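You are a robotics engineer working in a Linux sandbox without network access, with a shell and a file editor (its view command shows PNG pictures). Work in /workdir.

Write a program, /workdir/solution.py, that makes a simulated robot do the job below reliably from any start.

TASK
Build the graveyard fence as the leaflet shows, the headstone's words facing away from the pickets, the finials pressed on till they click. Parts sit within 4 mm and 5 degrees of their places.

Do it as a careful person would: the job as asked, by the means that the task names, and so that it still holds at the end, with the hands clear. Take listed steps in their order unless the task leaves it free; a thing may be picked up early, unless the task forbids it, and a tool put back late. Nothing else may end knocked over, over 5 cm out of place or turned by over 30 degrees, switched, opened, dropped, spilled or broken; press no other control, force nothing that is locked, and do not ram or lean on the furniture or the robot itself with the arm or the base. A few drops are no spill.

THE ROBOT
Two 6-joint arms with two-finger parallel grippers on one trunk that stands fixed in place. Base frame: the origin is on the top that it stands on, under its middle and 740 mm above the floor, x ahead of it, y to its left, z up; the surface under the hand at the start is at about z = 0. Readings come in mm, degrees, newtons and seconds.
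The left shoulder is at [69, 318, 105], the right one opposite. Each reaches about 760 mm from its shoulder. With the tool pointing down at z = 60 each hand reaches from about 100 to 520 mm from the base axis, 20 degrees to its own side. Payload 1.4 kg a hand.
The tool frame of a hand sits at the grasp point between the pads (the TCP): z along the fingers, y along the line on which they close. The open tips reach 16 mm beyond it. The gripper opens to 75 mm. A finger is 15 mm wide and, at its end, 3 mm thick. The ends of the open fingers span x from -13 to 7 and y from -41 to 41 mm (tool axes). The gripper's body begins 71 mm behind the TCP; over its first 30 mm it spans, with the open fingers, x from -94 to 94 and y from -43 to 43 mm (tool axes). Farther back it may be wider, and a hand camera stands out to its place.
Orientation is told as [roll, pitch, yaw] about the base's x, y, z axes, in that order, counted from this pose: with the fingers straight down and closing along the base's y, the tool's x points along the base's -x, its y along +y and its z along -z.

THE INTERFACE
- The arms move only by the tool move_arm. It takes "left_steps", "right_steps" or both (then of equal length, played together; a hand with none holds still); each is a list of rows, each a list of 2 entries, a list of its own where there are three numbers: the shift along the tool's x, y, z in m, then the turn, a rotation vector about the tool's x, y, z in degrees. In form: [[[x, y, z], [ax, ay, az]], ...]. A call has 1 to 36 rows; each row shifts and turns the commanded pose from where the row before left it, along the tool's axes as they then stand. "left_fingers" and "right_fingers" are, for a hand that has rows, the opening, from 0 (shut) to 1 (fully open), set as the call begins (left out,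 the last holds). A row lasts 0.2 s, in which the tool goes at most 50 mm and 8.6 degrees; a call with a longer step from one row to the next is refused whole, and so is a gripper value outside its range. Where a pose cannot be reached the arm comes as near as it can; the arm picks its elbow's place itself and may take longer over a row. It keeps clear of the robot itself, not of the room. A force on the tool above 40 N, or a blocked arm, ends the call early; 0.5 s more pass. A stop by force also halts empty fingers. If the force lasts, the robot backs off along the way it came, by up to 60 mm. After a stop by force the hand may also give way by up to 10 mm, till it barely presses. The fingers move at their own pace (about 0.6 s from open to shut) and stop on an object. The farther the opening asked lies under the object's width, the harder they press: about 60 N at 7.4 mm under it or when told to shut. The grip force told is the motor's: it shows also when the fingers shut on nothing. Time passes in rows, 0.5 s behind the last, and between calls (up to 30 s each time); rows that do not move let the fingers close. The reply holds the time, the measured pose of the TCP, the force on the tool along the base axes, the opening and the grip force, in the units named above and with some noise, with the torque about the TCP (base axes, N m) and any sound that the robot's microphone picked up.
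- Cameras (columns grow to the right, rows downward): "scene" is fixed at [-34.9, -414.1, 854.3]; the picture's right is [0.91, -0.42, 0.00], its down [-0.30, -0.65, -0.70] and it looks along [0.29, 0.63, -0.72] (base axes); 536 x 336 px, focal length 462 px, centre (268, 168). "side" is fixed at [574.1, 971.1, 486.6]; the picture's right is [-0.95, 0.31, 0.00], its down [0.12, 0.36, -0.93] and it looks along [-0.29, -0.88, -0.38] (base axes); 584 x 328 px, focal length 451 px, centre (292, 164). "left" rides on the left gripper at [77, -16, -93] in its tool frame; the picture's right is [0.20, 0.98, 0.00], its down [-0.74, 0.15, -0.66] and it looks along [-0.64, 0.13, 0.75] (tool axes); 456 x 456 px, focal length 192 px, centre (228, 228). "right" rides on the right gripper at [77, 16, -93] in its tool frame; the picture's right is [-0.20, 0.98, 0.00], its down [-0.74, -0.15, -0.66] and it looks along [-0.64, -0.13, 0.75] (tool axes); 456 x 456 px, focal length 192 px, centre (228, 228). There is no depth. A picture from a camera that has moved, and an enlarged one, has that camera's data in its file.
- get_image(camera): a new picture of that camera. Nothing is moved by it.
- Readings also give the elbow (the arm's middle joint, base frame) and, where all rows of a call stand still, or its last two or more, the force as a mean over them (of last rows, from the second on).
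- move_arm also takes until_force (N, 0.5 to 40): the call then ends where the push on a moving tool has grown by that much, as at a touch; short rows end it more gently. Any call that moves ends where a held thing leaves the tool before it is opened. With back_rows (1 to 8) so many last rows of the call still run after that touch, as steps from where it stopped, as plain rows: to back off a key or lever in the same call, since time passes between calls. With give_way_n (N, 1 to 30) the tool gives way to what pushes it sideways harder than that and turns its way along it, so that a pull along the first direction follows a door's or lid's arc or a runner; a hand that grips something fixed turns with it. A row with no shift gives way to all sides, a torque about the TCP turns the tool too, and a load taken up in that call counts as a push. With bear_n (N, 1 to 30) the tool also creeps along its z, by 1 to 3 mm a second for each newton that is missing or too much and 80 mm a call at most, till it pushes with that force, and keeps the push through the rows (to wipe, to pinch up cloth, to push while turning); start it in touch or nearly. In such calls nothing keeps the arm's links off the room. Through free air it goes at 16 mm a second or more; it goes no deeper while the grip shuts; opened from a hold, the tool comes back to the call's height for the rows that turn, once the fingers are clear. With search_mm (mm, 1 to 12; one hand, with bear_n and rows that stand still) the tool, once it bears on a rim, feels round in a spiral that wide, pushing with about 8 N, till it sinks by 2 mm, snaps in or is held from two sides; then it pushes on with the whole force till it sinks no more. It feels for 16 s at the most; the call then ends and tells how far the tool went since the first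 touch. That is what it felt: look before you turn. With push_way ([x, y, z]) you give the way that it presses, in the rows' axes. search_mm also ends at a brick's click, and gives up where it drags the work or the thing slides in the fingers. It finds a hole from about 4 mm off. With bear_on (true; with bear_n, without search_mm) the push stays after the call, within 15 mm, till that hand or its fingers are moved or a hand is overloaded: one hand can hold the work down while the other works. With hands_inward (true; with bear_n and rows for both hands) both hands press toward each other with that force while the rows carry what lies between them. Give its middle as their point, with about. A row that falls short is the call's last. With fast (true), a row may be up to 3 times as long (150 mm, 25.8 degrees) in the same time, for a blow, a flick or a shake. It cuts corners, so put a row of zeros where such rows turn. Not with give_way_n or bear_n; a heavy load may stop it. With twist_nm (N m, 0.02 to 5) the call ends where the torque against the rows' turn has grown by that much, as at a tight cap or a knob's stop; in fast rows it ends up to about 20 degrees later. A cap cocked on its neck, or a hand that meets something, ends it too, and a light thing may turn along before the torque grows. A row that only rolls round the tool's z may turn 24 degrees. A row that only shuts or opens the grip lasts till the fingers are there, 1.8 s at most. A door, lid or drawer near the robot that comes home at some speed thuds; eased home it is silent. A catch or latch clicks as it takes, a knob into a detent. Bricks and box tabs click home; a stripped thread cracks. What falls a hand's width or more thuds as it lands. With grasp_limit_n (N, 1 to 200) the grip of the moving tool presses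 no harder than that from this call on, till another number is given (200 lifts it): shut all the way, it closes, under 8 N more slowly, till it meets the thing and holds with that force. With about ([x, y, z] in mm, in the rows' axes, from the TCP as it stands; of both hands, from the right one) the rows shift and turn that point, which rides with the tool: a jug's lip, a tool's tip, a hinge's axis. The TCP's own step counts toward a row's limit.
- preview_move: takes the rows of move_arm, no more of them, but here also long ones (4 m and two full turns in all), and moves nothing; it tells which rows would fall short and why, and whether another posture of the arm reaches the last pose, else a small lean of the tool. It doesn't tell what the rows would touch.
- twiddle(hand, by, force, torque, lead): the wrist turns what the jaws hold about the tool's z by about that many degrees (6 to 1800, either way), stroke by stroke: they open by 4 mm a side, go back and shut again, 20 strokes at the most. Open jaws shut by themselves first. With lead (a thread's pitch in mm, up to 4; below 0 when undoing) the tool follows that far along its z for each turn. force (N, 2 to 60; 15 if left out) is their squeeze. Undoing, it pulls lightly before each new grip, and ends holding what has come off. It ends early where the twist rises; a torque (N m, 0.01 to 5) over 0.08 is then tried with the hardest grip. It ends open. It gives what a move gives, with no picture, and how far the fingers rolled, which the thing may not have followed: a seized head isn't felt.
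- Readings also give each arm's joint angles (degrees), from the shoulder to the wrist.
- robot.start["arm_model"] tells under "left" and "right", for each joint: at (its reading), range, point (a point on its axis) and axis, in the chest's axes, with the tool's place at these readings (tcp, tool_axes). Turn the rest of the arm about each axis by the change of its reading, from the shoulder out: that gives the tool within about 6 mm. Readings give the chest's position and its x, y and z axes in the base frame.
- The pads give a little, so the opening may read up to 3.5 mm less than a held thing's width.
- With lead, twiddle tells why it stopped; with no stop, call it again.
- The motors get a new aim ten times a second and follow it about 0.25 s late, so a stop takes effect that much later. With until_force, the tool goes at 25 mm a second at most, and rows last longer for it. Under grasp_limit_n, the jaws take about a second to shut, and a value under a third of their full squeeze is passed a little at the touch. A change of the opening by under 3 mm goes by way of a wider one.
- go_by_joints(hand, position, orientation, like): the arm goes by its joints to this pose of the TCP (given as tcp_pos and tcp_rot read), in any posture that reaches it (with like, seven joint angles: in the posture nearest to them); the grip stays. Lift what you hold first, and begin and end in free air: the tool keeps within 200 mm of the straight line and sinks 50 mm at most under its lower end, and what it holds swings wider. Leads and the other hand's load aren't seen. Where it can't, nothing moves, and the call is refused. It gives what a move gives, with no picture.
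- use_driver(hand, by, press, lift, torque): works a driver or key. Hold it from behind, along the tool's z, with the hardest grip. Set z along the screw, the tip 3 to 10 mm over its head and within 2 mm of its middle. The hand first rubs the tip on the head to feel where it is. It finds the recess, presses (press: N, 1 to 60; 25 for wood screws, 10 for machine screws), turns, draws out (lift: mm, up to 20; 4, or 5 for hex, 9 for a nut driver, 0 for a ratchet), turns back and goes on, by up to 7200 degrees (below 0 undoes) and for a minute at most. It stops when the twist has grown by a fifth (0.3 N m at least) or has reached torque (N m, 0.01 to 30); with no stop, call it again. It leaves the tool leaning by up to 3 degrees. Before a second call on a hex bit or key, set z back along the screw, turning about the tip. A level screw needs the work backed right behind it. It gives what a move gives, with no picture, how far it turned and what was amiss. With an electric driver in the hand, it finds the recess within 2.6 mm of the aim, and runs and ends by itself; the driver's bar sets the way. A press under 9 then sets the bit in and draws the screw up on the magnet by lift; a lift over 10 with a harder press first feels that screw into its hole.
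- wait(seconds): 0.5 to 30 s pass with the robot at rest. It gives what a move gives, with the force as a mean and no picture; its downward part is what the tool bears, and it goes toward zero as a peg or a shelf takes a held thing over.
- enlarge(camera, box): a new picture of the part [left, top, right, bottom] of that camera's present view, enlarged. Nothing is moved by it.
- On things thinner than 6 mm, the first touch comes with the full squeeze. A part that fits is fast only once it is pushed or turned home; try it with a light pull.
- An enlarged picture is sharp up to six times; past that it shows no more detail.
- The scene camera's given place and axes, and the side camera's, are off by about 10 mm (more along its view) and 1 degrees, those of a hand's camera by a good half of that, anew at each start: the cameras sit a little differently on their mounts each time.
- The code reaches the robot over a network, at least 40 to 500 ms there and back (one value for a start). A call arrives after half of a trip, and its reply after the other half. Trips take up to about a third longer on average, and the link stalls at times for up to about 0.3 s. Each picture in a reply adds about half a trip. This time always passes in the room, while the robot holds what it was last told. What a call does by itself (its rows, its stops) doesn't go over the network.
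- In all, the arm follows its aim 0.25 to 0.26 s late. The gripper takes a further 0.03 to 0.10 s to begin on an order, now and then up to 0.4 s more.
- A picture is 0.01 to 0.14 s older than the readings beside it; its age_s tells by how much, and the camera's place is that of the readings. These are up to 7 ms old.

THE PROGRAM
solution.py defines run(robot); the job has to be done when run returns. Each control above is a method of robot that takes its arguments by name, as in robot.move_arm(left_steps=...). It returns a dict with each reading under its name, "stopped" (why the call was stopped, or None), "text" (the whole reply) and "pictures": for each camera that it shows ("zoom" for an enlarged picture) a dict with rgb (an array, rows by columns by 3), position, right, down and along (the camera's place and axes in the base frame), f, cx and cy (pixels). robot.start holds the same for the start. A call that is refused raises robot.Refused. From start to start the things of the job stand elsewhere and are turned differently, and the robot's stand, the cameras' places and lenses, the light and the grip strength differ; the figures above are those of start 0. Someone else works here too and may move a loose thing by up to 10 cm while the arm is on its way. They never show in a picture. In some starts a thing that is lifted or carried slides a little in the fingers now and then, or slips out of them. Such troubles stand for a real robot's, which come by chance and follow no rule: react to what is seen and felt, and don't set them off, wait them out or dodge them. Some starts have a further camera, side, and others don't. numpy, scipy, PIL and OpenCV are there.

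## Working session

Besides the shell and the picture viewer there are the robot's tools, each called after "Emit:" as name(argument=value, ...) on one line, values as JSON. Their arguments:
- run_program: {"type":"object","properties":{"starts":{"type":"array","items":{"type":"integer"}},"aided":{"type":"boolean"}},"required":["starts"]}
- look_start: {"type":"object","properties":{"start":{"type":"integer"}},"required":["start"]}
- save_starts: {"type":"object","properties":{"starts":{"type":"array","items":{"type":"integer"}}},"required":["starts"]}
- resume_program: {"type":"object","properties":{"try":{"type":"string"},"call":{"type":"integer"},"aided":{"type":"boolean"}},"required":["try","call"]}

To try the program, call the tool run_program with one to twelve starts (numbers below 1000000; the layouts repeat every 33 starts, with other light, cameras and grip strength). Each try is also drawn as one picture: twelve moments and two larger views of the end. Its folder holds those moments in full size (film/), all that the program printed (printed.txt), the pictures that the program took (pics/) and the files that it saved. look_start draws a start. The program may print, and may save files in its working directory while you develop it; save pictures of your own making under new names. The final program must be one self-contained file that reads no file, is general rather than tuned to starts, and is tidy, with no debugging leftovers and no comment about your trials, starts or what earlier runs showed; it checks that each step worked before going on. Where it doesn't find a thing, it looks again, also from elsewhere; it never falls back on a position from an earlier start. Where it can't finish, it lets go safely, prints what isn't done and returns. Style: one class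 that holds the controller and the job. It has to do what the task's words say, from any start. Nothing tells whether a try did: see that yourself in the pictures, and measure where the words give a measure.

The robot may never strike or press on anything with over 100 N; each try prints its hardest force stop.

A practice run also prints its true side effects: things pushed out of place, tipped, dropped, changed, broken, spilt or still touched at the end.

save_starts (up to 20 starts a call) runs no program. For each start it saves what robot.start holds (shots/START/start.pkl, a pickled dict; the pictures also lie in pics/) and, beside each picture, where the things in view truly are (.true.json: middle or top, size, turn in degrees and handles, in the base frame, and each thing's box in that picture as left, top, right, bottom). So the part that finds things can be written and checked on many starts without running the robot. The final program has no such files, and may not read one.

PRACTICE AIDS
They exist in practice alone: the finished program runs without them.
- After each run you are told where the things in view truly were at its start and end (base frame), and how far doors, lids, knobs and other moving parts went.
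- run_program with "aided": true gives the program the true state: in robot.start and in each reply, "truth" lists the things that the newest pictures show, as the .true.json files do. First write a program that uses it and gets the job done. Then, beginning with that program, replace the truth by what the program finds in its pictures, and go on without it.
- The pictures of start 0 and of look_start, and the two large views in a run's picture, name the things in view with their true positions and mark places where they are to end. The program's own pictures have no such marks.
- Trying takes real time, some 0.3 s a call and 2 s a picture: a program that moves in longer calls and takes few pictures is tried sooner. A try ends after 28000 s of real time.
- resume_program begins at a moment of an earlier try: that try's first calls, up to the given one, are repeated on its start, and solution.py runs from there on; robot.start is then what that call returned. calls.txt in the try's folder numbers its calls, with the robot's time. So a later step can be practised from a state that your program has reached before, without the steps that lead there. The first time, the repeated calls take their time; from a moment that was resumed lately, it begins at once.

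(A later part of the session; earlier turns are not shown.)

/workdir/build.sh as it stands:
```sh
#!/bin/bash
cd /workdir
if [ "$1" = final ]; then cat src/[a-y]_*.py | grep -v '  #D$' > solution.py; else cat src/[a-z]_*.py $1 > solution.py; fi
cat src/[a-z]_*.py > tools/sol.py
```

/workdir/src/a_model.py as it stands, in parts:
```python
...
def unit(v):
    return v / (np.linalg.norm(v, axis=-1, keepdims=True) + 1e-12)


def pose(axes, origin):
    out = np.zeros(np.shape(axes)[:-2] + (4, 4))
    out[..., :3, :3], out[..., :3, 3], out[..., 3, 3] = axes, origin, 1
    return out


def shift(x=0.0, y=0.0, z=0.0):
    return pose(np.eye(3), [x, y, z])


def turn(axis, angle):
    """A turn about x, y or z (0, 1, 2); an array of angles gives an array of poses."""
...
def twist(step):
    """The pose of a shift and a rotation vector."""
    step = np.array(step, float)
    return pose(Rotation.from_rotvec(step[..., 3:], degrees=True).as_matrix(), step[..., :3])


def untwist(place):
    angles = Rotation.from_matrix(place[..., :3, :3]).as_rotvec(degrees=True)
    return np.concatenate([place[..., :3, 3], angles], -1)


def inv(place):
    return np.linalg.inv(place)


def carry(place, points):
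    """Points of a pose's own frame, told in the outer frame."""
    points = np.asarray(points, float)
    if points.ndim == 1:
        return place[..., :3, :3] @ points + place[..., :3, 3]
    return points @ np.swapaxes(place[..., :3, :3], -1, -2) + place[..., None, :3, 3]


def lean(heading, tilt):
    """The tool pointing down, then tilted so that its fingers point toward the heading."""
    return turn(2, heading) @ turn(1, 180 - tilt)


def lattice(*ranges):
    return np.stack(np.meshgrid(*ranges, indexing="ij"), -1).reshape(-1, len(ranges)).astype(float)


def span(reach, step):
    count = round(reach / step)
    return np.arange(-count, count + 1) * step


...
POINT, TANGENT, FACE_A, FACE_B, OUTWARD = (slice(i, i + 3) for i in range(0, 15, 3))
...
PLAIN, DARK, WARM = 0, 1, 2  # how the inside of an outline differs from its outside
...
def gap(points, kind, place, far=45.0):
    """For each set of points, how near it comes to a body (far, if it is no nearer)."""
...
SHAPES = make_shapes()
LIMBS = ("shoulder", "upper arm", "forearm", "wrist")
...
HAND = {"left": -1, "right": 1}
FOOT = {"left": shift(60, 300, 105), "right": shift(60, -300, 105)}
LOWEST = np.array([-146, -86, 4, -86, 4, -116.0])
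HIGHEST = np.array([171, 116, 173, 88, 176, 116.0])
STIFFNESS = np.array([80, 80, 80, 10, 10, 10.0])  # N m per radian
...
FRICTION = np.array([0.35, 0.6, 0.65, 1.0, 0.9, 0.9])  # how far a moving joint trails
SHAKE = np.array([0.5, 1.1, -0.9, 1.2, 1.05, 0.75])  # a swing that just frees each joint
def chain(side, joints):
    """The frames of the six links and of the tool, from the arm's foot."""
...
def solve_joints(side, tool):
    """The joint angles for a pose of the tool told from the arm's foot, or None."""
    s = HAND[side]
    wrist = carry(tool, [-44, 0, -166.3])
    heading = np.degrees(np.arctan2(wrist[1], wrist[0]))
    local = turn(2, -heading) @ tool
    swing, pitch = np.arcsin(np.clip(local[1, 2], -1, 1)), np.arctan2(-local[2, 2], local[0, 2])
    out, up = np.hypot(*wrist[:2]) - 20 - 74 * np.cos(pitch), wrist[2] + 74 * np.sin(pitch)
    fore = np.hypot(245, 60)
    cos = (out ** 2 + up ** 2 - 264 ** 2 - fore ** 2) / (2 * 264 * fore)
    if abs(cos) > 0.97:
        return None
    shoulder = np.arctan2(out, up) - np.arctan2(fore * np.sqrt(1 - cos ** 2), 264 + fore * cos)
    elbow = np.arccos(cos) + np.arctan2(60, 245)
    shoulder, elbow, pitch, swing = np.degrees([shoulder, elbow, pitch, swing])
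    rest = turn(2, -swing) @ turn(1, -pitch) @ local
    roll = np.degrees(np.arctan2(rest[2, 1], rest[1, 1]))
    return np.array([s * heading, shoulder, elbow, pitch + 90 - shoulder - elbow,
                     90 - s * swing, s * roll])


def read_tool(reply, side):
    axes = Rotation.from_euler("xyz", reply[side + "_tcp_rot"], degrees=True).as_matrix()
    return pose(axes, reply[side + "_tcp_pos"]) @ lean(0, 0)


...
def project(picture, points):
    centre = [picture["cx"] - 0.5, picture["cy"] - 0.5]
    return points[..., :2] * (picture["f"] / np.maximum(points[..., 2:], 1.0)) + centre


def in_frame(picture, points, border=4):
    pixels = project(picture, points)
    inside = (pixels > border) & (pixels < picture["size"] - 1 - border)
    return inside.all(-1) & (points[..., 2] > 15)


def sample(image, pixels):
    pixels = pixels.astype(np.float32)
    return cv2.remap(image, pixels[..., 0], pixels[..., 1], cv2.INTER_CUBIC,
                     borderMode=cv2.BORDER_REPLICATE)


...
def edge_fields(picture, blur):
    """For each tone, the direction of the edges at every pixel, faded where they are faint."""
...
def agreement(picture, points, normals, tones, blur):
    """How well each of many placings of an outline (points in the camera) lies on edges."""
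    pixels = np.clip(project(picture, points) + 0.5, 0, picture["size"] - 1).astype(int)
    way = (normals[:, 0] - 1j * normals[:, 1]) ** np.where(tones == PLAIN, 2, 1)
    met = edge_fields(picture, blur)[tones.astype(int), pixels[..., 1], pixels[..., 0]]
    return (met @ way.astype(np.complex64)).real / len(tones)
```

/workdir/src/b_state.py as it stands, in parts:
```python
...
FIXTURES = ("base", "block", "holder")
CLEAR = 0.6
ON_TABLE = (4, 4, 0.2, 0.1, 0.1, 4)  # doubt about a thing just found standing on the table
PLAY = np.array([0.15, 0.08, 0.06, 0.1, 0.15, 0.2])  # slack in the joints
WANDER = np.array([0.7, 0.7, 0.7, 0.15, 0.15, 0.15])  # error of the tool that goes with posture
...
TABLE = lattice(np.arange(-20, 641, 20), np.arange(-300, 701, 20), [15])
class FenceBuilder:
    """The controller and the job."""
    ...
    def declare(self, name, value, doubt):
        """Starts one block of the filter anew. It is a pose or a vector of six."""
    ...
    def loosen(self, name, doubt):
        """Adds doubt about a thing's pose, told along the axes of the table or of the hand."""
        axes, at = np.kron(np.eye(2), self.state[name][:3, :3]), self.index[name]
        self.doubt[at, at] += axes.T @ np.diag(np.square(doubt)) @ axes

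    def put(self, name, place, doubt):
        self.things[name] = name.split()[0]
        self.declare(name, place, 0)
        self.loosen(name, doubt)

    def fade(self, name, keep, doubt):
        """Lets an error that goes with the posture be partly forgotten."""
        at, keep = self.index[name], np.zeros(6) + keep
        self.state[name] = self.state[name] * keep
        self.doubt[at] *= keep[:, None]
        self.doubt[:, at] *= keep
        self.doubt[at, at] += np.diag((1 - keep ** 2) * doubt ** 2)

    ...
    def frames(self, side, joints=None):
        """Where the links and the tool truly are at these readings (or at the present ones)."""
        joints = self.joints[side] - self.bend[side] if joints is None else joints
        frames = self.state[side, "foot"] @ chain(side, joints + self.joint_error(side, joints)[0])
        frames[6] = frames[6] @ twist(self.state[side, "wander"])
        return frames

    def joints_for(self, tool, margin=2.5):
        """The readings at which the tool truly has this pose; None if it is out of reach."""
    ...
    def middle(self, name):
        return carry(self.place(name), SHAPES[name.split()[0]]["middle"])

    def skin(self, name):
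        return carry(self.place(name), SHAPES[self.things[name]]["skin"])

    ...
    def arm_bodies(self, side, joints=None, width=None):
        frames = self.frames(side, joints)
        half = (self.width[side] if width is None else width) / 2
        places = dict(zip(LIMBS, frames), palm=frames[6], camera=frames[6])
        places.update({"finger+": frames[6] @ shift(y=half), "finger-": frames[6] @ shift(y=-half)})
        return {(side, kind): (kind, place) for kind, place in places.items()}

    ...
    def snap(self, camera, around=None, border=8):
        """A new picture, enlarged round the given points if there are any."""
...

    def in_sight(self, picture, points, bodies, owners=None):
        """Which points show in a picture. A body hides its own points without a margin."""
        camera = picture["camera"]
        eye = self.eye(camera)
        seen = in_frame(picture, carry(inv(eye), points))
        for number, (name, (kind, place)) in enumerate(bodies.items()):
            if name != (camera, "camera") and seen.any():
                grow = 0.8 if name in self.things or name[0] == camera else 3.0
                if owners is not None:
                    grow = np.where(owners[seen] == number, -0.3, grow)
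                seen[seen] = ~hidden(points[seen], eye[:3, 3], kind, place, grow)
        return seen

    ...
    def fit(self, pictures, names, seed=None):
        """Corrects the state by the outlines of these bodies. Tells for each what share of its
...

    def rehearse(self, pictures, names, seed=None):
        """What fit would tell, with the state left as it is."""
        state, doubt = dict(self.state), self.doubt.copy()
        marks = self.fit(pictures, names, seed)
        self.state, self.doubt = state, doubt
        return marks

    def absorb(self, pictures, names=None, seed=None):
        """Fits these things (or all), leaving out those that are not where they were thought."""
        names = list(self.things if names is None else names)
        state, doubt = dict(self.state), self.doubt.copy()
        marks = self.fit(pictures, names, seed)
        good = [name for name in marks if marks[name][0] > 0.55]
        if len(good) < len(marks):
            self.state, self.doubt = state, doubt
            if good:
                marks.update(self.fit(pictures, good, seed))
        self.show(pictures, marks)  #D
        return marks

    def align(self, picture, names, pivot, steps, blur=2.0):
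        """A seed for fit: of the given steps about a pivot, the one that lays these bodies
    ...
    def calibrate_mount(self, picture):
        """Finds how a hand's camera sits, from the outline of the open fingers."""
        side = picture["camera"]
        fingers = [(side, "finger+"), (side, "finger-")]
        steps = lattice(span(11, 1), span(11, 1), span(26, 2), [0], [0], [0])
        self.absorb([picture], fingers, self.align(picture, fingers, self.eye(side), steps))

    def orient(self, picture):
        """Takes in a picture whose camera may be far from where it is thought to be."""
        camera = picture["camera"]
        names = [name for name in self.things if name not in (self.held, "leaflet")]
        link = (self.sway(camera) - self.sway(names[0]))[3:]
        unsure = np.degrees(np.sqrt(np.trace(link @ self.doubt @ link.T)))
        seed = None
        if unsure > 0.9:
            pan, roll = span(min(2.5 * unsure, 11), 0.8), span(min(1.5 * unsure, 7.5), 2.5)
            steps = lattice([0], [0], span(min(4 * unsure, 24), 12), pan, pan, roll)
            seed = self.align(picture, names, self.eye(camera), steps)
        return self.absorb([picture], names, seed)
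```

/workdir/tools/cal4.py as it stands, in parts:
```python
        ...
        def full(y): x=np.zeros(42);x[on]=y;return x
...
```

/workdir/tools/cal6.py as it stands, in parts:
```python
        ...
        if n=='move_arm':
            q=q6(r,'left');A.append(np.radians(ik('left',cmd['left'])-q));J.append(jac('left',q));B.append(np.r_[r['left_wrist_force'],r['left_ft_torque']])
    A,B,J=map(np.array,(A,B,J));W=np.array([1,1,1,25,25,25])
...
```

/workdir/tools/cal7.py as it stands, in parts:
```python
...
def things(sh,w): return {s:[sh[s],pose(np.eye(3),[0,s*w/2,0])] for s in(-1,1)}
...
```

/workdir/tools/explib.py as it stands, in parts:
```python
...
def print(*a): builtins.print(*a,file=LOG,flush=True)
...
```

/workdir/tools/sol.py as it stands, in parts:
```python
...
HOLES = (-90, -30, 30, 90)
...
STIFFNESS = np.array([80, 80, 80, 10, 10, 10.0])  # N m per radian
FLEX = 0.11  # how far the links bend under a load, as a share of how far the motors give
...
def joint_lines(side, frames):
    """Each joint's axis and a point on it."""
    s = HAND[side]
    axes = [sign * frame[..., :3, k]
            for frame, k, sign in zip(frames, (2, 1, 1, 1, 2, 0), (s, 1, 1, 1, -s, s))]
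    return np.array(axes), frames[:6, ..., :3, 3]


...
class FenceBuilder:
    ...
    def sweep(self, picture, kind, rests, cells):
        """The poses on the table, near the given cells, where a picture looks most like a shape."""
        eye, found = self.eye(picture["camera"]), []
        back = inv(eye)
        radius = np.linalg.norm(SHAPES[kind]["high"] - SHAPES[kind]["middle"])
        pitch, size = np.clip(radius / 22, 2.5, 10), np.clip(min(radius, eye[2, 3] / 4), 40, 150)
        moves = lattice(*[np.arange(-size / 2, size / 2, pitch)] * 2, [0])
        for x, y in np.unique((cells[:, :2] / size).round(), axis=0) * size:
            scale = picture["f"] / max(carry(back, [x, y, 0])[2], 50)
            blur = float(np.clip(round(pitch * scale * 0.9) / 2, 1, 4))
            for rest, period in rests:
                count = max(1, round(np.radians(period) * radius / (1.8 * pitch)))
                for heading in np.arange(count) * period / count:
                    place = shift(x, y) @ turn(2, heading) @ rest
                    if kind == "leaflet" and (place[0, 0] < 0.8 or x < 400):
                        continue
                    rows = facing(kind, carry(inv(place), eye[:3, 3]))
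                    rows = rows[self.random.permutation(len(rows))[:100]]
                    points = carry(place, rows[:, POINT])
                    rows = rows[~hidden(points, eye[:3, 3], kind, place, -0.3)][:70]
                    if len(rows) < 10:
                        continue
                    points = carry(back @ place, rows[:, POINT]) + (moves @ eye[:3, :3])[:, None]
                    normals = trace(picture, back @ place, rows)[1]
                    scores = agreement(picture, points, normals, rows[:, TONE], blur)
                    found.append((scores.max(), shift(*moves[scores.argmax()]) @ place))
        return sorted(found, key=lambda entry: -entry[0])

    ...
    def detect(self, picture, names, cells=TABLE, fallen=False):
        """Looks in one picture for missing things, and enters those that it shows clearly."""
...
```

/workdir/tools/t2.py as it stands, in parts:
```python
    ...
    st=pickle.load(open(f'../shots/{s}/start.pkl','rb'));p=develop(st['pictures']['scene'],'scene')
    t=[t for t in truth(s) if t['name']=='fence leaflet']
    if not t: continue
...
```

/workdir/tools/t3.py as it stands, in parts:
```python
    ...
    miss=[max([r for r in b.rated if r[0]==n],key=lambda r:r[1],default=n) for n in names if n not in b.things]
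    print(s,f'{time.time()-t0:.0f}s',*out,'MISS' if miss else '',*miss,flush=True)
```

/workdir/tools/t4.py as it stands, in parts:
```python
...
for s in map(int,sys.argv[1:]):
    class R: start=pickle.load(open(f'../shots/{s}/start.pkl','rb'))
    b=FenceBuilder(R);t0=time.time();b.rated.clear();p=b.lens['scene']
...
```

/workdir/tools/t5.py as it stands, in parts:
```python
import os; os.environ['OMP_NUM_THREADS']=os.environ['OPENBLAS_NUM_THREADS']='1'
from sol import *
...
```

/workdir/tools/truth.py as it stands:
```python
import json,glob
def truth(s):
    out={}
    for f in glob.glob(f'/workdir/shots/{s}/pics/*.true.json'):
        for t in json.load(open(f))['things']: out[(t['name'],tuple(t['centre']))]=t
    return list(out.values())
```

```bash
cd /workdir && python3 - <<'EOF'
a=open('src/a_model.py').read()
a=a.replace('''    pixels = np.clip(project(picture, points) + 0.5, 0, picture["size"] - 1).astype(int)
    way = (normals[:, 0] - 1j * normals[:, 1]) ** np.where(tones == PLAIN, 2, 1)
    met = edge_fields(picture, blur)[tones.astype(int), pixels[..., 1], pixels[..., 0]]
''','''    (width, height), scale = picture["size"].tolist(), picture["f"] / points[..., 2].clip(1)
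    u = (points[..., 0] * scale + picture["cx"]).clip(0, width - 1).astype(np.int32)
    v = (points[..., 1] * scale + picture["cy"]).clip(0, height - 1).astype(np.int32)
    way = (normals[:, 0] - 1j * normals[:, 1]) ** np.where(tones == PLAIN, 2, 1)
    met = edge_fields(picture, blur).take((tones.astype(np.int32) * height + v) * width + u)
''')
a=a.replace("LOWEST = np.array([-146, -86, 4, -86, 4, -116.0])","LOWEST = np.array([-146, -86, 28, -86, 12, -116.0])").replace("[171, 116, 173, 88, 176, 116.0]","[171, 116, 173, 88, 168, 116.0]").replace("abs(cos) > 0.97","abs(cos) > 1")
open('src/a_model.py','w').write(a)
c=open('src/c_find.py').read()
c=c.replace('''        moves = lattice(*[np.arange(-size / 2, size / 2, pitch)] * 2, [0])
''','''        moves = lattice(*[np.arange(-size / 2, size / 2, pitch)] * 2, [0])
        shifts = np.array((moves @ eye[:3, :3]).T[:, :, None], np.float32, order="C")
''')
c=c.replace('''                    points = carry(back @ place, rows[:, POINT]) + (moves @ eye[:3, :3])[:, None]
''','''                    points = np.array(carry(back @ place, rows[:, POINT]).T, np.float32, order="C")
                    points = np.moveaxis(points[:, None] + shifts, 0, -1)
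''').replace("np.clip(min(radius, eye[2, 3] / 4), 40, 150)","np.clip(2 * radius, 50, eye[2, 3] / 4)")
c+='''    def lookout(self, cells):
        """Joint angles from which the hand's camera sees the most of these cells, best first."""
        foot, found = self.state[self.side, "foot"][:3, 3], []
        bodies = {name: body for name, body in self.bodies().items() if name[0] != self.side}
        for target in cells[self.random.integers(len(cells), size=160)]:
            heading = bearing(target - foot) + self.random.normal(0, 45)
            tilt, height, slant = self.random.uniform((0, 150, 5), (35, 290, 30))
            ahead = (height + 60) * np.tan(np.radians(tilt + slant)) - 77 - 1.3 * tilt
            joints = self.joints_for(shift(*target[:2], height) @ turn(2, heading) @ shift(-ahead)
                                     @ lean(0, tilt), 5)
            if joints is not None and len(found) < 40 and self.room(joints[None], 75)[0] > 30:
                eye = self.frames(self.side, joints)[6] @ self.state[self.side, "mount"]
                seen = self.in_sight(self.lens[self.side], cells,
                                     {**bodies, **self.arm_bodies(self.side, joints)}, eye=eye)
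                seen &= np.linalg.norm(cells - eye[:3, 3], axis=1) < 450
                found.append((seen.mean() - effort(joints - self.joints[self.side]) / 2000,
                              joints, seen))
        return [entry[1:] for entry in sorted(found, key=lambda entry: -entry[0]) if entry[2].any()]

    def hand_views(self, cells, count):
        """Pictures from the hand, taken from one place after another till the cells are covered."""
        for _ in range(count):
            for joints, seen in self.lookout(cells)[:5] if len(cells) else ():
                if self.travel([joints], 75):
                    cells = cells[~seen]
                    yield self.snap(self.side)
                    break

    def views(self, cells, count):
        """Pictures of these cells, each with its share of them: the fixed cameras' come first."""
        tiles = ((cells - cells.min(0)) // 340) @ [1, 10, 0]
        for camera in self.fixed:
            eye = self.eye(camera)
            for tile in np.unique(tiles):
                part = cells[(tiles == tile) & in_frame(self.lens[camera], carry(inv(eye), cells))]
                if len(part):
                    yield self.snap(camera, np.r_[part, part + [0, 0, 70]]), part
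        for picture in self.hand_views(cells, count):
            near = np.linalg.norm(cells - self.eye(self.side)[:3, 3], axis=1) < 520
            yield picture, cells[near]

    def search(self, names, cells=TABLE, fallen=False, count=8):
        """Looks for those of these things that are missing, till all are found."""
        views = self.views(cells, count)
        while not all(name in self.things for name in names):
            picture, part = next(views, (None, None))
            if picture is None:
                return False
            self.orient(picture)
            self.detect(picture, names, part, fallen)
        return True

    def read_words(self):
        """Turns the headstone's frame so that its words lie on the side of -x."""
        patch = lattice([7.5], span(19, 1), np.arange(28, 60))
        for picture, _ in self.views(self.skin("stone"), 3):
            self.orient(picture)
            eye = self.eye(picture["camera"])
            sight = unit(carry(inv(self.state["stone"]), eye[:3, 3]) - [0, 0, 44])
            points = carry(self.state["stone"], patch * [np.sign(sight[0]), 1, 1])
            others = {name: body for name, body in self.bodies().items() if name != "stone"}
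            if abs(sight[0]) > 0.2 and self.in_sight(picture, points, others).all():
                pixels = project(picture, carry(inv(eye), points))
                dark, usual = np.percentile(sample(picture["layers"], pixels[None])[..., 0], (6, 70))
                self.note("words", picture["camera"], sight, round(dark / usual, 2))  #D
                if (dark < 0.86 * usual) == (sight[0] > 0):
                    self.put("stone", self.state["stone"] @ turn(2, 180), NUDGED)
                return
        raise RuntimeError("the headstone's words can't be seen")

    def survey(self):
        """Finds the kit, and brings the cameras and the working arm into line with it."""
        for side in HAND:
            self.calibrate_mount(self.lens[side])
        for self.side in ("right", "left"):
            self.park()
        large = ["base", "block", "filled-holder", "rail"]
        for camera in self.fixed:
            picture = self.snap(camera)
            self.orient(picture)
            self.detect(picture, large)
            if camera == "scene":
                self.detect(picture, ["leaflet 0", "leaflet 1"], TABLE[TABLE[:, 1] < 560])
        if not self.search(["base", "block"]):
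            raise RuntimeError("the base or the picket block was not found")
        self.declare("base", self.state["base"], 0)
        self.search(PICKETS, self.around(self.middle("block"), 70) + [0, 0, 85])
        self.calibrate_arm()
        self.search(large + FINIALS)
        if self.things.pop("filled-holder", None):
            self.put("holder", self.state["filled-holder"], ON_TABLE)
            self.put("stone", self.state["filled-holder"] @ shift(z=6), ON_TABLE)
            self.read_words()

    def calibrate_arm(self):
        """Looks at the fixed things from the hand, which tells the filter the arm's errors."""
        for name in ("base", "block", "base"):
            for picture in self.hand_views(self.around(self.middle(name), 130), 1):
                self.orient(picture)

    @staticmethod
    def around(point, radius):
        return TABLE[np.linalg.norm(TABLE[:, :2] - point[:2], axis=1) < radius]

'''
open('src/c_find.py','w').write(c)

a=open('src/a_model.py').read()
a=a.replace('''def lattice(''','''def bearing(v):
    return np.degrees(np.arctan2(v[1], v[0]))


def lattice(''').replace("heading = np.degrees(np.arctan2(wrist[1], wrist[0]))","heading = bearing(wrist)")
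a=a.replace('''def read_tool(''','''def effort(change):
    """The length of a move in joint space."""
    return np.linalg.norm(change * [1, 1, 1, 0.6, 0.6, 0.4], axis=-1)


def tool_steps(side, path):
    """The shift and turn of the tool, in its own axes, from each set of angles to the next."""
    tools = chain(side, path)[6]
    return untwist(inv(tools[:-1]) @ tools[1:])


def divide(side, path, pace, swing):
    """A path of joint angles, less its start, in steps of at most pace mm and swing degrees."""
    out = []
    for start, end in zip(path, path[1:]):
        steps = tool_steps(side, np.linspace(start, end, 9)) * 8
        count = max(np.linalg.norm(steps[:, :3], axis=1).max() / pace,
                    np.linalg.norm(steps[:, 3:], axis=1).max() / swing)
        out.append(np.linspace(start, end, int(count) + 2)[1:])
    return np.concatenate(out)


def read_tool(''')
open('src/a_model.py','w').write(a)

b=open('src/b_state.py').read()
b=b.replace('''    def in_sight(self, picture, points, bodies, owners=None):''','''    def in_sight(self, picture, points, bodies, owners=None, eye=None):''')
b=b.replace('''        eye = self.eye(camera)
        seen = in_frame''','''        eye = self.eye(camera) if eye is None else eye
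        seen = in_frame''')
b=b.replace('''        names = [name for name in self.things if name not in (self.held, "leaflet")]
''','''        names = [name for name in self.landmarks() if name != self.held]
        if not names:
            return {}
''')
b=b.replace('''        names = list(self.things if names is None else names)
''','''        names = self.landmarks() if names is None else names
''')
b=b.replace('''    def rehearse(self, pictures, names, seed=None):
        """What fit would tell, with the state left as it is."""
        state, doubt = dict(self.state), self.doubt.copy()
        marks = self.fit(pictures, names, seed)
        self.state, self.doubt = state, doubt
        return marks
''','''    def landmarks(self):
        return [name for name, kind in self.things.items() if kind != "leaflet"]
''')
b=b.replace('''CLEAR = 0.6
''','''PICKETS = ["tall 0", "tall 1", "short 0", "short 1"]
FINIALS = ["finial 0", "finial 1", "finial 2", "finial 3"]


def grips(point, pad, headings, tilts, best, width, opening):
    """Ways to hold a part: the tool's pose on it, a cost, the width held and the opening."""
    return [{"pose": shift(*point) @ lean(heading, tilt) @ inv(shift(*pad)), "width": width,
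             "cost": abs(tilt - best) / 5, "opening": opening, "point": point}
            for heading in headings for tilt in tilts]


PICKET_GRIPS = grips((0, 0, 119), (-2, 0, 4), [0], (25, 35, 45, 55, 65, 80, 95), 40, 16, 42)
GRIPS = {
    "stone": grips((0, 0, 54), (-2, 0, 3), (-90, 90), (-15, 0, 15, 30, 45), 15, 14, 40)
    + grips((0, 0, 42), (0, 0, 11), (0, 180), (50, 65, 80, 95), 10, 56, 75),
    "tall": PICKET_GRIPS,
    "short": PICKET_GRIPS,
    "rail": grips((0, 0, 8), (0, 0, 10.5), [90], (-10, 0, 8, 14, 20), 10, 32, 58),
    "finial": grips((0, 0, 12), (0, 0, 8), [0], (10, 18, 26, 34, 45, 60, 75, 90), 24, 23, 46),
}
SYMMETRY = {"stone": 360, "tall": 15, "short": 15, "rail": 180, "finial": 15}
ENTRY = {"stone": 13.5, "tall": 32, "short": 32, "rail": 67, "finial": 14}  # how far each goes in
CLEAR = 0.6
NUDGED = (1, 1, 0.2, 0.5, 0.5, 1)
''')
open('src/b_state.py','w').write(b)

open('src/d_move.py','w').write('''    # ------------------------------------------------------------ moving

    def read(self, reply):
        side, self.reply = self.side, reply
        joints = solve_joints(side, inv(FOOT[side]) @ read_tool(reply, side))
        moved = np.abs(joints - self.joints[side])
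        self.fade((side, "play"), np.exp(-moved / 2), PLAY)
        self.fade((side, "wander"), np.exp(-np.linalg.norm(moved) / 30), WANDER)
        self.joints[side], self.width[side] = joints, reply[side + "_width"]
        self.heard(reply)  #D

    def rows(self, path):
        steps = tool_steps(self.side, np.vstack([self.command[self.side], path]))
        return {self.side + "_steps": [[(s[:3] / 1000).tolist(), s[3:].tolist()] for s in steps]}

    def play(self, path, opening=None):
        """Commands these joint angles one after another."""
        side = self.side
        path = np.clip(path, LOWEST, HIGHEST)
        path = divide(side, np.vstack([self.command[side], path]), 45, 8)
        fingers = {} if opening is None else {side + "_fingers": opening / 75}
        for first in range(0, len(path), 36):
            part = path[first:first + 36]
            self.read(self.robot.move_arm(**self.rows(part), **fingers))
            self.command[side] = part[-1]
            if self.reply["stopped"] or "out of reach" in self.reply["text"]:
                self.command[side] = self.joints[side]
                raise RuntimeError(self.reply["stopped"] or "a pose was out of reach")

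    def glide(self, waypoints, pace=30, opening=None):
        """Moves through these readings, with the command ahead by what friction takes."""
        side, path = self.side, []
        for start, end in zip([self.joints[side]] + list(waypoints), waypoints):
            lead = FRICTION * np.clip(end - start, -1, 1) + self.trim[side]
            path += [*(divide(side, [start, end], pace, 7) + lead), end + lead]
        self.play(path, opening)

    def shake(self, joints, count=16, start=None):
        """Ends at these readings with a fading shake, so that friction leaves no error."""
        swing = np.linspace(1.5, 0.5, count) * (-1.0) ** (np.arange(count) // 2)
        behind = np.linspace(1, -1, count).clip(0)[:, None] * (0 if start is None else start - joints)
        path = np.vstack([joints + behind + swing[:, None] * SHAKE, joints])
        self.play(path + self.trim[self.side])

    def reach(self, tool, slack=0):
        """Readings for a pose; where it is too high, the tool may lean outward by up to slack."""
        outward = turn(2, bearing(tool[:3, 3] - self.state[self.side, "foot"][:3, 3]))
        for angle in np.arange(0, slack + 1, 2):
            axes = (outward @ turn(1, -angle) @ inv(outward) @ tool)[:3, :3]
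            joints = self.joints_for(pose(axes, carry(tool, [0, 0, 8])) @ shift(z=-8))
            if joints is not None:
                return joints
        return None

    def must_reach(self, tool):
        joints = self.reach(tool, 12)
        if joints is None:
            raise RuntimeError("a pose is out of reach")
        return joints

    def miss(self, joints, points):
        """How far the farthest of these points of the tool is from where the readings put it."""
        wanted = carry(self.frames(self.side, joints)[6], points)
        return np.linalg.norm(wanted - carry(self.tool(), points), axis=-1).max()

    def settle(self, joints, points, within):
        """Shakes the arm into these readings, and learns what it lacks to get there."""
        side = self.side
        for _ in range(3):
            if self.miss(joints, points) < within:
                break
            self.shake(joints)
            lack = np.clip(joints - self.joints[side], -0.8, 0.8)
            self.trim[side] = np.clip(self.trim[side] + 0.6 * lack, -1.5, 1.5)
            self.note("  settle", round(self.miss(joints, points), 1), (lack * 100).round(), (self.trim[side] * 100).round())  #D

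    def slide(self, tool, pace=12):
        """Moves the tool straight to a pose near by."""
        here = self.tool()
        step = untwist(inv(here) @ tool)
        shares = np.linspace(0, 1, int(np.linalg.norm(step[:3]) / 30) + 2)[1:]
        self.glide([self.must_reach(here @ twist(step * share)) for share in shares], pace)

    def park(self):
        """Lifts the hand and turns the arm out to its own side."""
        side, foot = self.side, FOOT[self.side][:3, 3]
        headings = bearing(self.tool()[:3, 3] - foot), -HAND[side] * 55
        raised = [self.must_reach(shift(*foot[:2]) @ turn(2, heading) @ shift(310, 0, 280)
                                  @ lean(0, 32)) for heading in headings]
        if not self.things or not self.travel(raised[1:]):
            self.glide(raised)

    # ------------------------------------------------------------ keeping clear

    def room(self, joints, opening=None, ignore=(), floor=45):
        """For each set of readings, how near the arm and its load come to anything."""
        side, own = self.side, self.arm_bodies(self.side, joints, opening)
        moving = [body for name, body in own.items() if name[1] != "shoulder"]
        if self.held and self.held not in ignore:
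            moving.append((self.things[self.held], own[side, "palm"][1] @ self.state[self.held]))
        still = [(*body, MARGINS.get(body[0], 0)) for name, body in self.bodies().items()
                 if name not in own and name not in ignore and name != self.held]
        limbs = [(*own[side, kind], SELF_MARGIN) for kind in ("shoulder", "upper arm")]
        out = np.full(len(joints), 45.0)
        for kind, places in moving:
            body = SHAPES[kind]
            far = np.linalg.norm(body["high"] - body["middle"]) + 45
            middles, skins = carry(places, body["middle"][None]), carry(places, body["skin"])
            if kind != "upper arm":
                out = np.minimum(out, skins[..., 2].min(1) - floor)
            for other, place, margin in still + (limbs if kind not in LIMBS else []):
                near = gap(middles, other, place, far) < far
                if near.any():
                    place = place[near] if place.ndim == 3 else place
                    out[near] = np.minimum(out[near],
                                           gap(skins[near], other, place, 45.0 + margin) - margin)
        return out

    def route(self, goal, opening=None):
        """Waypoints from here to these readings that keep clear of everything, or None."""
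        ends = np.array([self.joints[self.side], goal])
        tight = self.room(ends, opening) - 1.5

        def free(start, end):
            path = np.linspace(start, end, int(effort(end - start) / 1.5) + 3)
            needed = (tight + effort(path[:, None] - ends)).min(1).clip(max=TRAVEL_ROOM)
            return (self.room(path, opening) >= needed).all()

        if free(*ends):
            return [goal]
        for spread in (10, 20, 35):
            shares = self.random.uniform(-0.3, 1.3, (90, 1)).clip(0, 1)
            nodes = ends[0] + shares * (ends[1] - ends[0]) + self.random.normal(0, spread, (90, 6))
            nodes = nodes.clip(LOWEST + 4, HIGHEST - 4)
            nodes = np.r_[ends, nodes[self.room(nodes, opening) > TRAVEL_ROOM + 12]]
            cost, checked = effort(nodes[:, None] - nodes) + 8, set()
            for _ in range(120):
                before, way = dijkstra(cost, indices=1, return_predecessors=True)[1], [0]
                while way[-1] not in (1, -9999):
                    way.append(before[way[-1]])
                if way[-1] != 1:
                    break
                for a, b in zip(way, way[1:]):
                    if (a, b) not in checked and not free(nodes[a], nodes[b]):
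                        cost[a, b] = cost[b, a] = 0
                        break
                    checked.add((a, b))
                else:
                    return list(nodes[way[1:]])
        return None

    def allowed(self, waypoints):
        """Whether the robot itself would follow these waypoints."""
        path = np.vstack([self.command[self.side], waypoints])
        pace = effort(np.diff(path, axis=0)).sum() / (34 - len(path)) + 1e-6
        path = np.concatenate([np.linspace(a, b, int(effort(b - a) / pace) + 2)[1:]
                               for a, b in zip(path, path[1:])])
        try:
            text = self.robot.preview_move(**self.rows(path))["text"]
        except self.robot.Refused:
            return False
        if "fall short" in text: self.note("  preview", text[:300])  #D
        return "fall short" not in text

    def travel(self, column, opening=None):
        """Goes to the first of these readings, if there is a way and the rest are in reach too."""
        waypoints = self.route(column[0], opening)
        self.note("  travel", column[0], waypoints and len(waypoints))  #D
        if waypoints is None or not self.allowed(waypoints + list(column[1:])):
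            return False
        self.glide(waypoints, opening=opening)
        return True

    def approaches(self, name, place, grip, rise, opening):
        """The ways straight down to a part at this place, held by this grip, best first. Each has
        a score, the part's turn about its own axis, and the readings from top to bottom."""
        found, scene = [], self.eye("scene")[:3, 3]
        for spin in turn(2, np.arange(0, 360, SYMMETRY[self.things[name]])):
            tool, column = place @ spin @ grip, []
            for share, slack in ((0, 0), (0.35, 2), (0.7, 6), (1, 10)):
                joints = self.reach(shift(z=share * rise) @ tool, slack)
                if joints is None:
                    break
                column.insert(0, joints)
            else:
                spare = np.minimum(joints - LOWEST, HIGHEST - joints)
                cost = ((25 - spare).clip(0).sum() / 6 + abs(joints[4] - 90) / 20
                        + abs(joints[5]) / 60 - 3 * unit(scene - tool[:3, 3]) @ tool[:3, 2])
                found.append((cost, spin, column))
        if not found:
            return []
        joints = np.concatenate([column for _, _, column in found])
        rooms = self.room(joints, opening, (name,), -12).reshape(len(found), -1).min(1)
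        return sorted(((min(room, 14) - cost, spin, column) for room, (cost, spin, column)
                       in zip(rooms, found) if room > 2), key=lambda entry: -entry[0])

''')
b=open('src/b_state.py').read()
b=b.replace('''NUDGED =''','''TRAVEL_ROOM = 18
MARGINS = {"leaflet": 6, "mast": 8}
SELF_MARGIN = 0
NUDGED =''')
open('src/b_state.py','w').write(b)
EOF
cat >> src/z_debug.py <<'EOF'
def _heard(self, reply):
    known = ("time", "left_", "right_", "chest", "text", "pictures", "truth")
    extra = {k: v for k, v in reply.items() if not k.startswith(known) and v}
    if extra: self.note("  !!", extra)
FenceBuilder.heard = _heard
class _Counter:
    def __init__(s, r): s._r = r
    def __getattr__(s, n):
        f = getattr(s._r, n)
        if n in ("start", "Refused"): return f
        def g(**k):
            _N[1] += 1
            return f(**k)
        return g
_init = FenceBuilder.__init__
def _init2(self, robot): _init(self, robot); self.robot = _Counter(robot)
FenceBuilder.__init__ = _init2
EOF
./build.sh; cd tools; python3 t6.py | grep -E 'found|seconds'; cat > t7.py <<'EOF'
from sol import *
class R: start=pickle.load(open(f'../shots/0/start.pkl','rb'))
b=FenceBuilder(R);b.note=print
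b.state['left','sag']*=0
for (h,t),p,s in [((-90,30),(62,-96,20),0),((-90,30),(75,-158,20),0),((0,35),(256,290,130),0),((-40,35),(222,297,125),0),((-120,30),(75,-33,20),6),((-110,30),(36,95,20),3),((-170,30),(24,169,20),5),((-90,30),(180,250,20),7),((90,30),(158,343,20),19),((0,45),(256,290,130),3),((0,35),(222,297,125),8)]:
    q=b.joints_for(shift(*p)@lean(h,t),-10);own=b.arm_bodies('left',q[None],75)
    d={(k[1],o):round(gap(carry(P,SHAPES[kk]['skin']),*(own['left',o] if o!='mast' else ('mast',shift())))[0]) for k,(kk,P) in own.items() if kk not in LIMBS[:3] for o in('shoulder','upper arm','mast')}
    print(s,q,b.room(q[None],75,(),-50),{k:v for k,v in d.items() if v<30})
EOF
python3 t7.py
```

```text
found base scene 0.73 [253.2 156.2  -0.   -0.    0.    0.1]
found block scene 0.71 [244.8 359.2  -0.   -0.   -0.    0.2]
found filled-holder scene 0.78 [ 328.6  -50.1   -0.     0.    -0.  -179.7]
found rail scene 0.82 [379.3 270.4  -0.    0.    0.  149.2]
found leaflet 0 scene 0.89 [588.2 134.6   6.7  -0.7   3.8   4.4]
         3518292 function calls (3504798 primitive calls) in 6.515 seconds
0 [ 89.7  14.7 115.   20.3  89.8  -0.3] [-20.8] {('palm', 'mast'): 20, ('camera', 'mast'): -13, ('finger-', 'mast'): 19}
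0 [87.9 27.2 97.4 25.4 89.  -1.8] [-5.9] {('camera', 'mast'): 2}
0 [  4.2 -41.  133.8  52.2  92.4   3.4] [12.9] {('camera', 'shoulder'): 13, ('camera', 'upper arm'): 19}
0 [-16.8 -40.6 132.9  66.7  61.3 -51.4] [10.5] {('camera', 'shoulder'): 18, ('camera', 'upper arm'): 11}
6 [ 82.7   4.5 126.3  24.5  72.4 -33.4] [-27.8] {('palm', 'mast'): 6, ('finger-', 'mast'): -20}
3 [ 93.  -29.7 152.8  28.   81.6 -14.8] [5.5] {('camera', 'shoulder'): 6, ('camera', 'upper arm'): 8, ('finger-', 'mast'): 23}
5 [ 86.1 -33.2 152.1  57.5  60.2 -82.9] [4.7] {('palm', 'upper arm'): 7, ('camera', 'upper arm'): 19, ('finger-', 'shoulder'): 15, ('finger-', 'upper arm'): 5}
7 [  2.4 -33.4 152.2  59.8  60.  -87.3] [1.3] {('palm', 'shoulder'): 26, ('palm', 'upper arm'): 4, ('camera', 'upper arm'): 19, ('finger-', 'shoulder'): 10, ('finger-', 'upper arm'): 1}
19 [  1.2 -39.7 154.5  65.9 120.   91.4] [-19.1] {('palm', 'shoulder'): 4, ('palm', 'upper arm'): -13, ('camera', 'shoulder'): 25, ('camera', 'upper arm'): 4, ('finger+', 'shoulder'): -15, ('finger+', 'upper arm'): -19, ('finger-', 'upper arm'): 28}
3 [  5.2 -51.5 141.1  45.6  93.7   3.7] [0.1] {('camera', 'shoulder'): 4, ('camera', 'upper arm'): 0}
8 [  1.7 -49.8 137.   57.7  91.    1.4] [-6.3] {('camera', 'shoulder'): 3, ('camera', 'upper arm'): -6}
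```

```bash
cd /workdir && sed -i 's/^SELF_MARGIN = 0/SELF_MARGIN = 8/; s/"mast": 8}/"mast": 3}/' src/b_state.py && cat > src/e_job.py <<'EOF'
    # ------------------------------------------------------------ handling one part

    def look(self, around=None):
        """Takes in a picture from the hand and, if points are given, close-ups of them."""
        picture, seed = self.snap(self.side), None
        marks = self.orient(picture)
        if self.held:
            self.loosen(self.held, IN_HAND)
            steps = lattice(span(9, 1), [0], span(9, 1), [0], span(15, 1.5), [0])
            seed = self.align(picture, [self.held], self.tool() @ shift(z=5), steps)
            marks.update(self.absorb([picture], [self.held], seed))
        if around is not None:
            pictures = [self.snap(camera, around, 14) for camera in self.fixed
                        if self.shows(camera, around)]
            for name, (share, count) in self.absorb(pictures).items():
                before, weight = marks.get(name, (0, 0))
                marks[name] = (before * weight + share * count) / (weight + count), weight + count
        return marks

    def shows(self, camera, points):
        large = {name: body for name, body in self.bodies().items() if body[0] not in GRIPS}
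        return self.in_sight(self.lens[camera], points, large).mean() > 0.25

    def confirm(self, name, closely=False):
        """Looks at a part, and forgets its place if it is not there."""
        self.loosen(name, NUDGED)
        share, count = self.look(self.skin(name) if closely else None).get(name, (1, 0))
        if share < 0.55 and count > 25:
            self.forget(name)
            raise RuntimeError(f"{name} is not where it was")

    def forget(self, name):
        self.last_seen[name] = self.middle(name)
        del self.things[name]
        self.held = None if self.held == name else self.held

    def locate(self, name):
        """Finds a missing part: first near where it was seen last, then on the whole table."""
        near = self.around(self.last_seen[name], 160) if name in self.last_seen else ()
        if name not in self.things:
            if not (len(near) and self.search([name], near, True, 3)
                    or self.search([name], fallen=True)):
                raise RuntimeError(f"{name} was not found")
            if name == "stone":
                self.read_words()

    def seat(self, name):
        """Where a part belongs."""
        owner, offset = self.seats[name]
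        return self.state[owner] @ offset

    def offset(self, name, seat):
        """How far a part is from a seat: sideways and upward at its foot, and by what angle."""
        off = inv(seat) @ self.place(name)
        spins = turn(2, np.arange(0, 360, SYMMETRY[self.things[name]]))
        angle = (np.degrees(np.arccos(min(off[2, 2], 1))) if len(spins) > 2
                 else np.linalg.norm(untwist(off @ spins)[:, 3:], axis=1).min())
        return np.hypot(*off[:2, 3]), off[2, 3], angle

    def plans(self, name, seat):
        """The ways to take a part that also let it be set into its seat, best first."""
        kind, found = self.things[name], []
        for grip in sorted(GRIPS[kind], key=lambda grip: grip["cost"]):
            if found and grip["cost"] > 3 + 22 - max(entry[0] for entry in found):
                break
            takes = self.approaches(name, self.state[name], grip["pose"], RISE, grip["opening"])
            gives = takes and self.approaches(name, seat, grip["pose"], ENTRY[kind] + HOVER,
                                              grip["width"] + 16)
            if gives:
                found += [(score + gives[0][0] - grip["cost"], dict(grip, pose=spin @ grip["pose"]),
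                           column) for score, spin, column in takes[:4]]
        self.note(" plans", name, [round(e[0], 1) for e in sorted(found, key=lambda entry: -entry[0])[:5]])  #D
        return [entry[1:] for entry in sorted(found, key=lambda entry: -entry[0])]

    def take(self, name, plans):
        """Picks a part up, looking at it on the way down."""
        grip = next((grip for grip, column in plans[:12] if self.travel(column, grip["opening"])),
                    None)
        if grip is None:
            raise RuntimeError(f"{name} can't be reached")
        pads = lattice([0], (-15, 15), [8])
        self.confirm(name, True)
        self.slide(shift(z=24) @ self.state[name] @ grip["pose"])
        self.confirm(name)
        self.slide(shift(z=8) @ self.state[name] @ grip["pose"])
        self.shake(self.must_reach(self.state[name] @ grip["pose"]), start=self.joints[self.side])
        self.confirm(name)
        self.settle(self.must_reach(self.state[name] @ grip["pose"]), pads, 1.6)
        self.note(" grasp", name, untwist(self.state[name]), "err", untwist(inv(self.state[name] @ grip["pose"]) @ self.tool()), self.joints[self.side])  #D
        off = carry(inv(self.tool()) @ self.state[name] @ grip["pose"], [0, 0, 0])
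        self.play([self.command[self.side]] * 4, 0)
        self.note(" width", self.width[self.side], self.reply[self.side + "_finger_force"])  #D
        self.held, self.grip = name, grip
        self.put(name, shift(off[0], 0, off[2]) @ inv(grip["pose"]), (2, 0.4, 2, 1.5, 2, 1.5))
        self.check_grip()
        self.shake(self.must_reach(shift(z=12) @ self.tool()), 8, self.joints[self.side])
        self.slide(shift(z=RISE - 12) @ self.tool())
        self.check_grip()
        self.look(self.skin(name))
        self.note(" inhand", untwist(self.state[name] @ grip["pose"]))  #D

    def check_grip(self):
        if not -4.5 < self.width[self.side] - self.grip["width"] < 3:
            raise RuntimeError(f"{self.held} is not held well")

    def line_up(self, seat, height):
        """Holds the part's foot right over its seat. Tells the tool's pose for that."""
        name = self.held
        body = SHAPES[self.things[name]]
        foot = body["skin"][body["skin"][:, 2] < 5]
        for round_ in range(4):
            wanted = seat() @ shift(z=height)
            tool = wanted @ inv(self.state[name])
            miss = self.miss(self.must_reach(tool), carry(self.state[name], foot))
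            self.note("  line", round(miss, 1), untwist(inv(seat()) @ self.place(name)), "inhand", untwist(self.state[name] @ self.grip["pose"]))  #D
            if round_ and miss < 1.3:
                break
            if miss > 12:
                self.slide(shift(z=5) @ tool)
            self.settle(self.must_reach(tool), carry(self.state[name], foot), 1.0)
            self.check_grip()
            self.look(np.r_[self.skin(name), carry(wanted, foot - [0, 0, 20])])
        return seat() @ shift(z=height) @ inv(self.state[name])

    def press(self, tool, force, count=10):
        """Pushes down with about this force, given that the tool is held up at this pose."""
        side, joints = self.side, self.must_reach(tool)
        frames = chain(side, joints)
        axes, points = joint_lines(side, frames)
        torques = np.cross(axes, carry(frames[6], [0, 0, 8]) - points) @ [0, 0, -force / 1000]
        give = np.degrees(torques / STIFFNESS)
        self.shake(joints + give, count, self.command[side] - self.trim[side])
        self.bend[side] = FLEX * (self.command[side] - self.trim[side] - self.joints[side])

    def relax(self):
        """Takes the push off."""
        side = self.side
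        rest = self.joints[side] - self.bend[side]
        self.bend[side] = np.zeros(6)
        self.play(np.linspace(self.command[side], rest + self.trim[side], 4))

    def insert(self, name):
        """Brings the held part to its seat and works it in."""
        kind, side = self.things[name], self.side
        entry = ENTRY[kind]
        ways = self.approaches(name, self.seat(name), inv(self.state[name]), entry + HOVER,
                               self.grip["width"] + 16)
        spin = next((spin for _, spin, column in ways[:10] if self.travel(column)), None)
        if spin is None:
            raise RuntimeError(f"the seat of {name} can't be reached")

        def seat():
            return self.seat(name) @ spin

        def lower(height, count):
            tool = seat() @ shift(z=height) @ inv(self.state[name])
            self.shake(self.must_reach(tool), count, self.command[side] - self.trim[side])
            self.note("  lower", height, untwist(inv(seat()) @ self.place(name)), self.reply[side + "_wrist_force"], self.width[side])  #D
            return self.offset(name, seat())[1]

        self.check_grip()
        self.look()
        for attempt in range(4):
            self.line_up(seat, entry + 5)
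            if lower(entry - 11, 20) < entry - 5:
                break
            self.slide(seat() @ shift(z=entry + 8) @ inv(self.state[name]))
            self.look()
        else:
            raise RuntimeError(f"{name} does not go in")
        if entry > 40:
            lower(26, 20)
        lower(-4, 16)
        for force in (6, 12, 18, 24) if kind == "finial" else (6,):
            self.press(seat() @ inv(self.state[name]), force)
            self.note("  press", force, untwist(inv(seat()) @ self.place(name)), self.reply[side + "_wrist_force"], self.width[side])  #D
            if "click" in self.reply["text"]:
                break
        self.relax()
        self.note("  relaxed", untwist(inv(seat()) @ self.place(name)))  #D
        self.let_go(entry + HOVER)

    def let_go(self, rise):
        name, place = self.held, self.place(self.held)
        self.play([self.command[self.side]] * 3, min(self.grip["width"] + 16, 75))
        self.held = None
        self.put(name, place, (1.5, 1.5, 3, 1.5, 1.5, 1.5))
        self.slide(shift(z=max(rise, RISE)) @ self.tool())

    def fit_part(self, name):
        self.locate(name)
        self.take(name, self.plans(name, self.seat(name)))
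        self.insert(name)
        self.confirm(name, True)
        self.note(" SEATED", name, np.array(self.offset(name, self.seat(name))))  #D

    # ------------------------------------------------------------ the job

    def build(self):
        self.survey()
        self.last_seen, self.seats = {}, {"stone": ("base", shift(-40, 0, 12))}
        for names, holes in ((PICKETS[:2], HOLES[1:3]), (PICKETS[2:], HOLES[::3])):
            for name, y in zip(sorted(names, key=lambda n: self.state[n][1, 3]), holes):
                self.seats[name] = "base", shift(0, y, 12)
        self.seats["rail"] = "base", shift(z=110)
        for name, picket in zip(FINIALS, PICKETS[::-1]):
            self.seats[name] = picket, shift(z=SHAPES[self.things[picket]]["high"][2] - ENTRY["finial"])
        for name in self.seats:
            self.note("=====", name); self.checkpoint(name)  #D
            self.fit_part(name)


def run(robot):
    FenceBuilder(robot).build()
EOF
sed -i 's/^TRAVEL_ROOM = 18/IN_HAND = (1.5, 0.1, 1.5, 0.3, 2, 0.3)\nRISE, HOVER = 55, 22\nTRAVEL_ROOM = 18/' src/b_state.py
cat >> src/z_debug.py <<'EOF'
def _checkpoint(self, name):
    pickle.dump({k: v for k, v in self.__dict__.items() if k not in ("robot", "lens", "reply")}, open(f"ck_{_N[1]:04d}.pkl", "wb"))
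FenceBuilder.checkpoint = _checkpoint
EOF
./build.sh; cd tools; cat > t8.py <<'EOF'
import os; os.environ['OMP_NUM_THREADS']=os.environ['OPENBLAS_NUM_THREADS']='1'
from sol import *
import sys
from truth import truth
for s in map(int,sys.argv[1:]):
    class R: start=pickle.load(open(f'../shots/{s}/start.pkl','rb'))
    b=FenceBuilder(R);sc=[];b.note=lambda *a:sc.append(a[2]);t0=time.time();T=truth(s)
    b.joints['right']=np.array([-55,0,90,60,90,0.])
    ys=[t['centre'][1] for t in T if 'picket' in t['name']];by=(min(ys)+max(ys))/2
    b.put('base',shift(256,by-205),[0]*6);b.put('block',shift(250,by),[0]*6);b.put('holder',shift(330,by-410),[0]*6);b.put('stone',shift(330,by-410,6),[0]*6)
    for n,x,y in zip(PICKETS,(278,278,222,222),(-28,28,-28,28)): b.put(n,shift(x,by+y,6),[0]*6)
    k=0
    for t in T:
        P=shift(*t['centre'][:2])@turn(2,t['yaw']+90)
        if t['name']=='finial' and k<4: b.put(f'finial {k}',P,[0]*6);k+=1
        if 'rail' in t['name']: b.put('rail',P,[0]*6)
        if t['name']=='fence leaflet': b.put('leaflet 0',P,[0]*6)
    b.seats={"stone": ("base", shift(-40, 0, 12))}
    for n,y in zip(PICKETS,(-30,30,-90,90)): b.seats[n]="base",shift(0,y,12)
    b.seats['rail']="base",shift(z=110)
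    for n,p in zip(FINIALS,PICKETS[::-1]): b.seats[n]=p,shift(z=SHAPES[b.things[p]]['high'][2]-14)
    out=[]
    for n in b.seats:
        if n not in b.things: out.append('?');continue
        pl=b.plans(n,b.seat(n))
        if pl:
            z=pl[0][0]['pose'][:3,2];out.append(f"{sc[-1][0]:.0f}/{np.degrees(np.arccos(-z[2])):.0f}")
        else: out.append(f"NO({n}{b.state[n][:2,3].round()})")
        b.put(n,b.seat(n),[0]*6)
    print(s,round(by),f'{time.time()-t0:.0f}s',*out,flush=True)
EOF
(python3 t8.py $(seq 0 15) > o1.txt &  python3 t8.py $(seq 16 32) > o2.txt; wait); cat o1.txt o2.txt
```

```text
0 375 2s 14/15 21/35 22/35 16/25 18/25 15/8 19/26 19/26 NO(finial 2[156. 230.]) 19/26
1 425 3s 14/15 21/35 20/35 18/25 19/35 12/14 20/26 14/26 18/26 18/26
2 325 2s 14/30 21/35 23/35 17/25 18/35 16/8 20/34 17/26 20/34 20/26
3 325 2s 13/30 20/35 22/35 16/25 17/35 NO(rail[317. 134.]) 19/26 21/26 19/34 18/26
4 425 2s 13/15 21/35 20/35 18/25 19/35 12/14 NO(finial 0[136. 192.]) 19/26 13/18 19/26
5 425 2s 14/15 21/35 20/35 18/25 20/35 12/14 19/34 20/26 NO(finial 2[321. 260.]) NO(finial 3[130. 187.])
6 425 2s 14/15 21/35 20/35 18/25 19/35 10/14 NO(finial 0[122. 217.]) 20/26 17/26 19/26
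7 325 2s 14/30 21/35 23/35 17/25 19/35 17/8 17/18 13/34 2/34 19/26
8 425 3s 13/15 21/35 20/35 18/25 19/35 13/14 16/34 19/26 4/10 19/26
9 325 2s 14/30 22/35 23/35 18/25 19/35 14/8 21/26 20/26 18/26 20/26
10 325 2s 13/30 20/35 22/35 16/25 18/35 10/8 19/26 21/26 NO(finial 2[134. 209.]) 19/26
11 325 2s 13/30 21/35 23/35 16/25 18/35 15/8 19/26 17/26 19/34 20/26
12 325 2s 13/30 20/35 22/35 16/25 18/35 16/8 20/26 18/26 18/26 19/26
13 325 2s 13/30 20/35 22/35 16/25 17/35 16/8 NO(finial 0[180. 250.]) 13/45 18/26 19/26
14 525 3s 10/0 19/35 19/35 20/45 20/45 NO(rail[343. 345.]) 18/26 12/34 15/26 18/26
15 375 2s 15/15 21/35 22/35 16/25 18/25 16/8 8/34 21/26 14/26 19/26
16 425 3s 14/15 21/35 20/35 18/25 20/35 13/14 18/26 NO(finial 1[174. 287.]) 16/26 15/10
17 325 3s 12/30 20/35 22/35 16/25 17/35 NO(rail[140. 234.]) 19/26 18/26 18/26 18/26
18 525 3s 10/0 20/35 20/35 21/45 22/45 NO(rail[357. 343.]) 18/26 NO(finial 1[150. 233.]) 16/26 10/26
19 375 2s 14/15 21/35 22/35 15/25 17/25 16/8 7/10 20/26 15/26 19/26
20 525 2s 10/0 19/35 19/35 20/45 21/35 NO(rail[400. 345.]) 20/26 NO(finial 1[161. 265.]) 18/26 16/26
21 325 2s 14/30 20/35 22/35 16/25 18/35 16/8 16/26 11/34 19/26 19/26
22 375 2s 14/15 21/35 22/35 15/25 17/25 16/8 19/26 18/34 18/26 16/26
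23 525 2s 10/15 20/45 21/35 21/45 22/45 NO(rail[391. 299.]) 21/26 21/26 4/18 NO(finial 3[158. 343.])
24 325 2s 14/30 21/35 23/35 17/25 18/35 16/8 NO(finial 0[306. 147.]) 20/34 20/34 20/26
25 325 2s 14/30 22/35 23/35 18/25 19/35 9/8 20/26 21/26 19/34 19/34
26 325 2s 14/30 21/35 23/35 17/25 18/35 15/8 18/34 20/34 18/26 16/34
27 425 3s 13/15 21/35 20/35 18/25 19/35 13/14 11/26 20/26 6/26 19/26
28 325 3s 13/30 20/35 22/35 16/25 18/35 14/8 2/10 17/26 9/45 19/26
29 425 3s 14/15 22/35 21/35 19/25 20/35 3/14 20/26 20/26 15/26 16/26
30 375 3s 14/15 21/35 22/35 16/25 18/25 9/8 19/26 18/26 18/26 19/26
31 425 3s 14/15 21/35 20/35 18/25 19/35 11/14 19/26 20/26 2/10 12/10
32 325 2s 14/30 21/35 23/35 17/25 18/35 18/8 17/26 22/26 20/34 20/26
```

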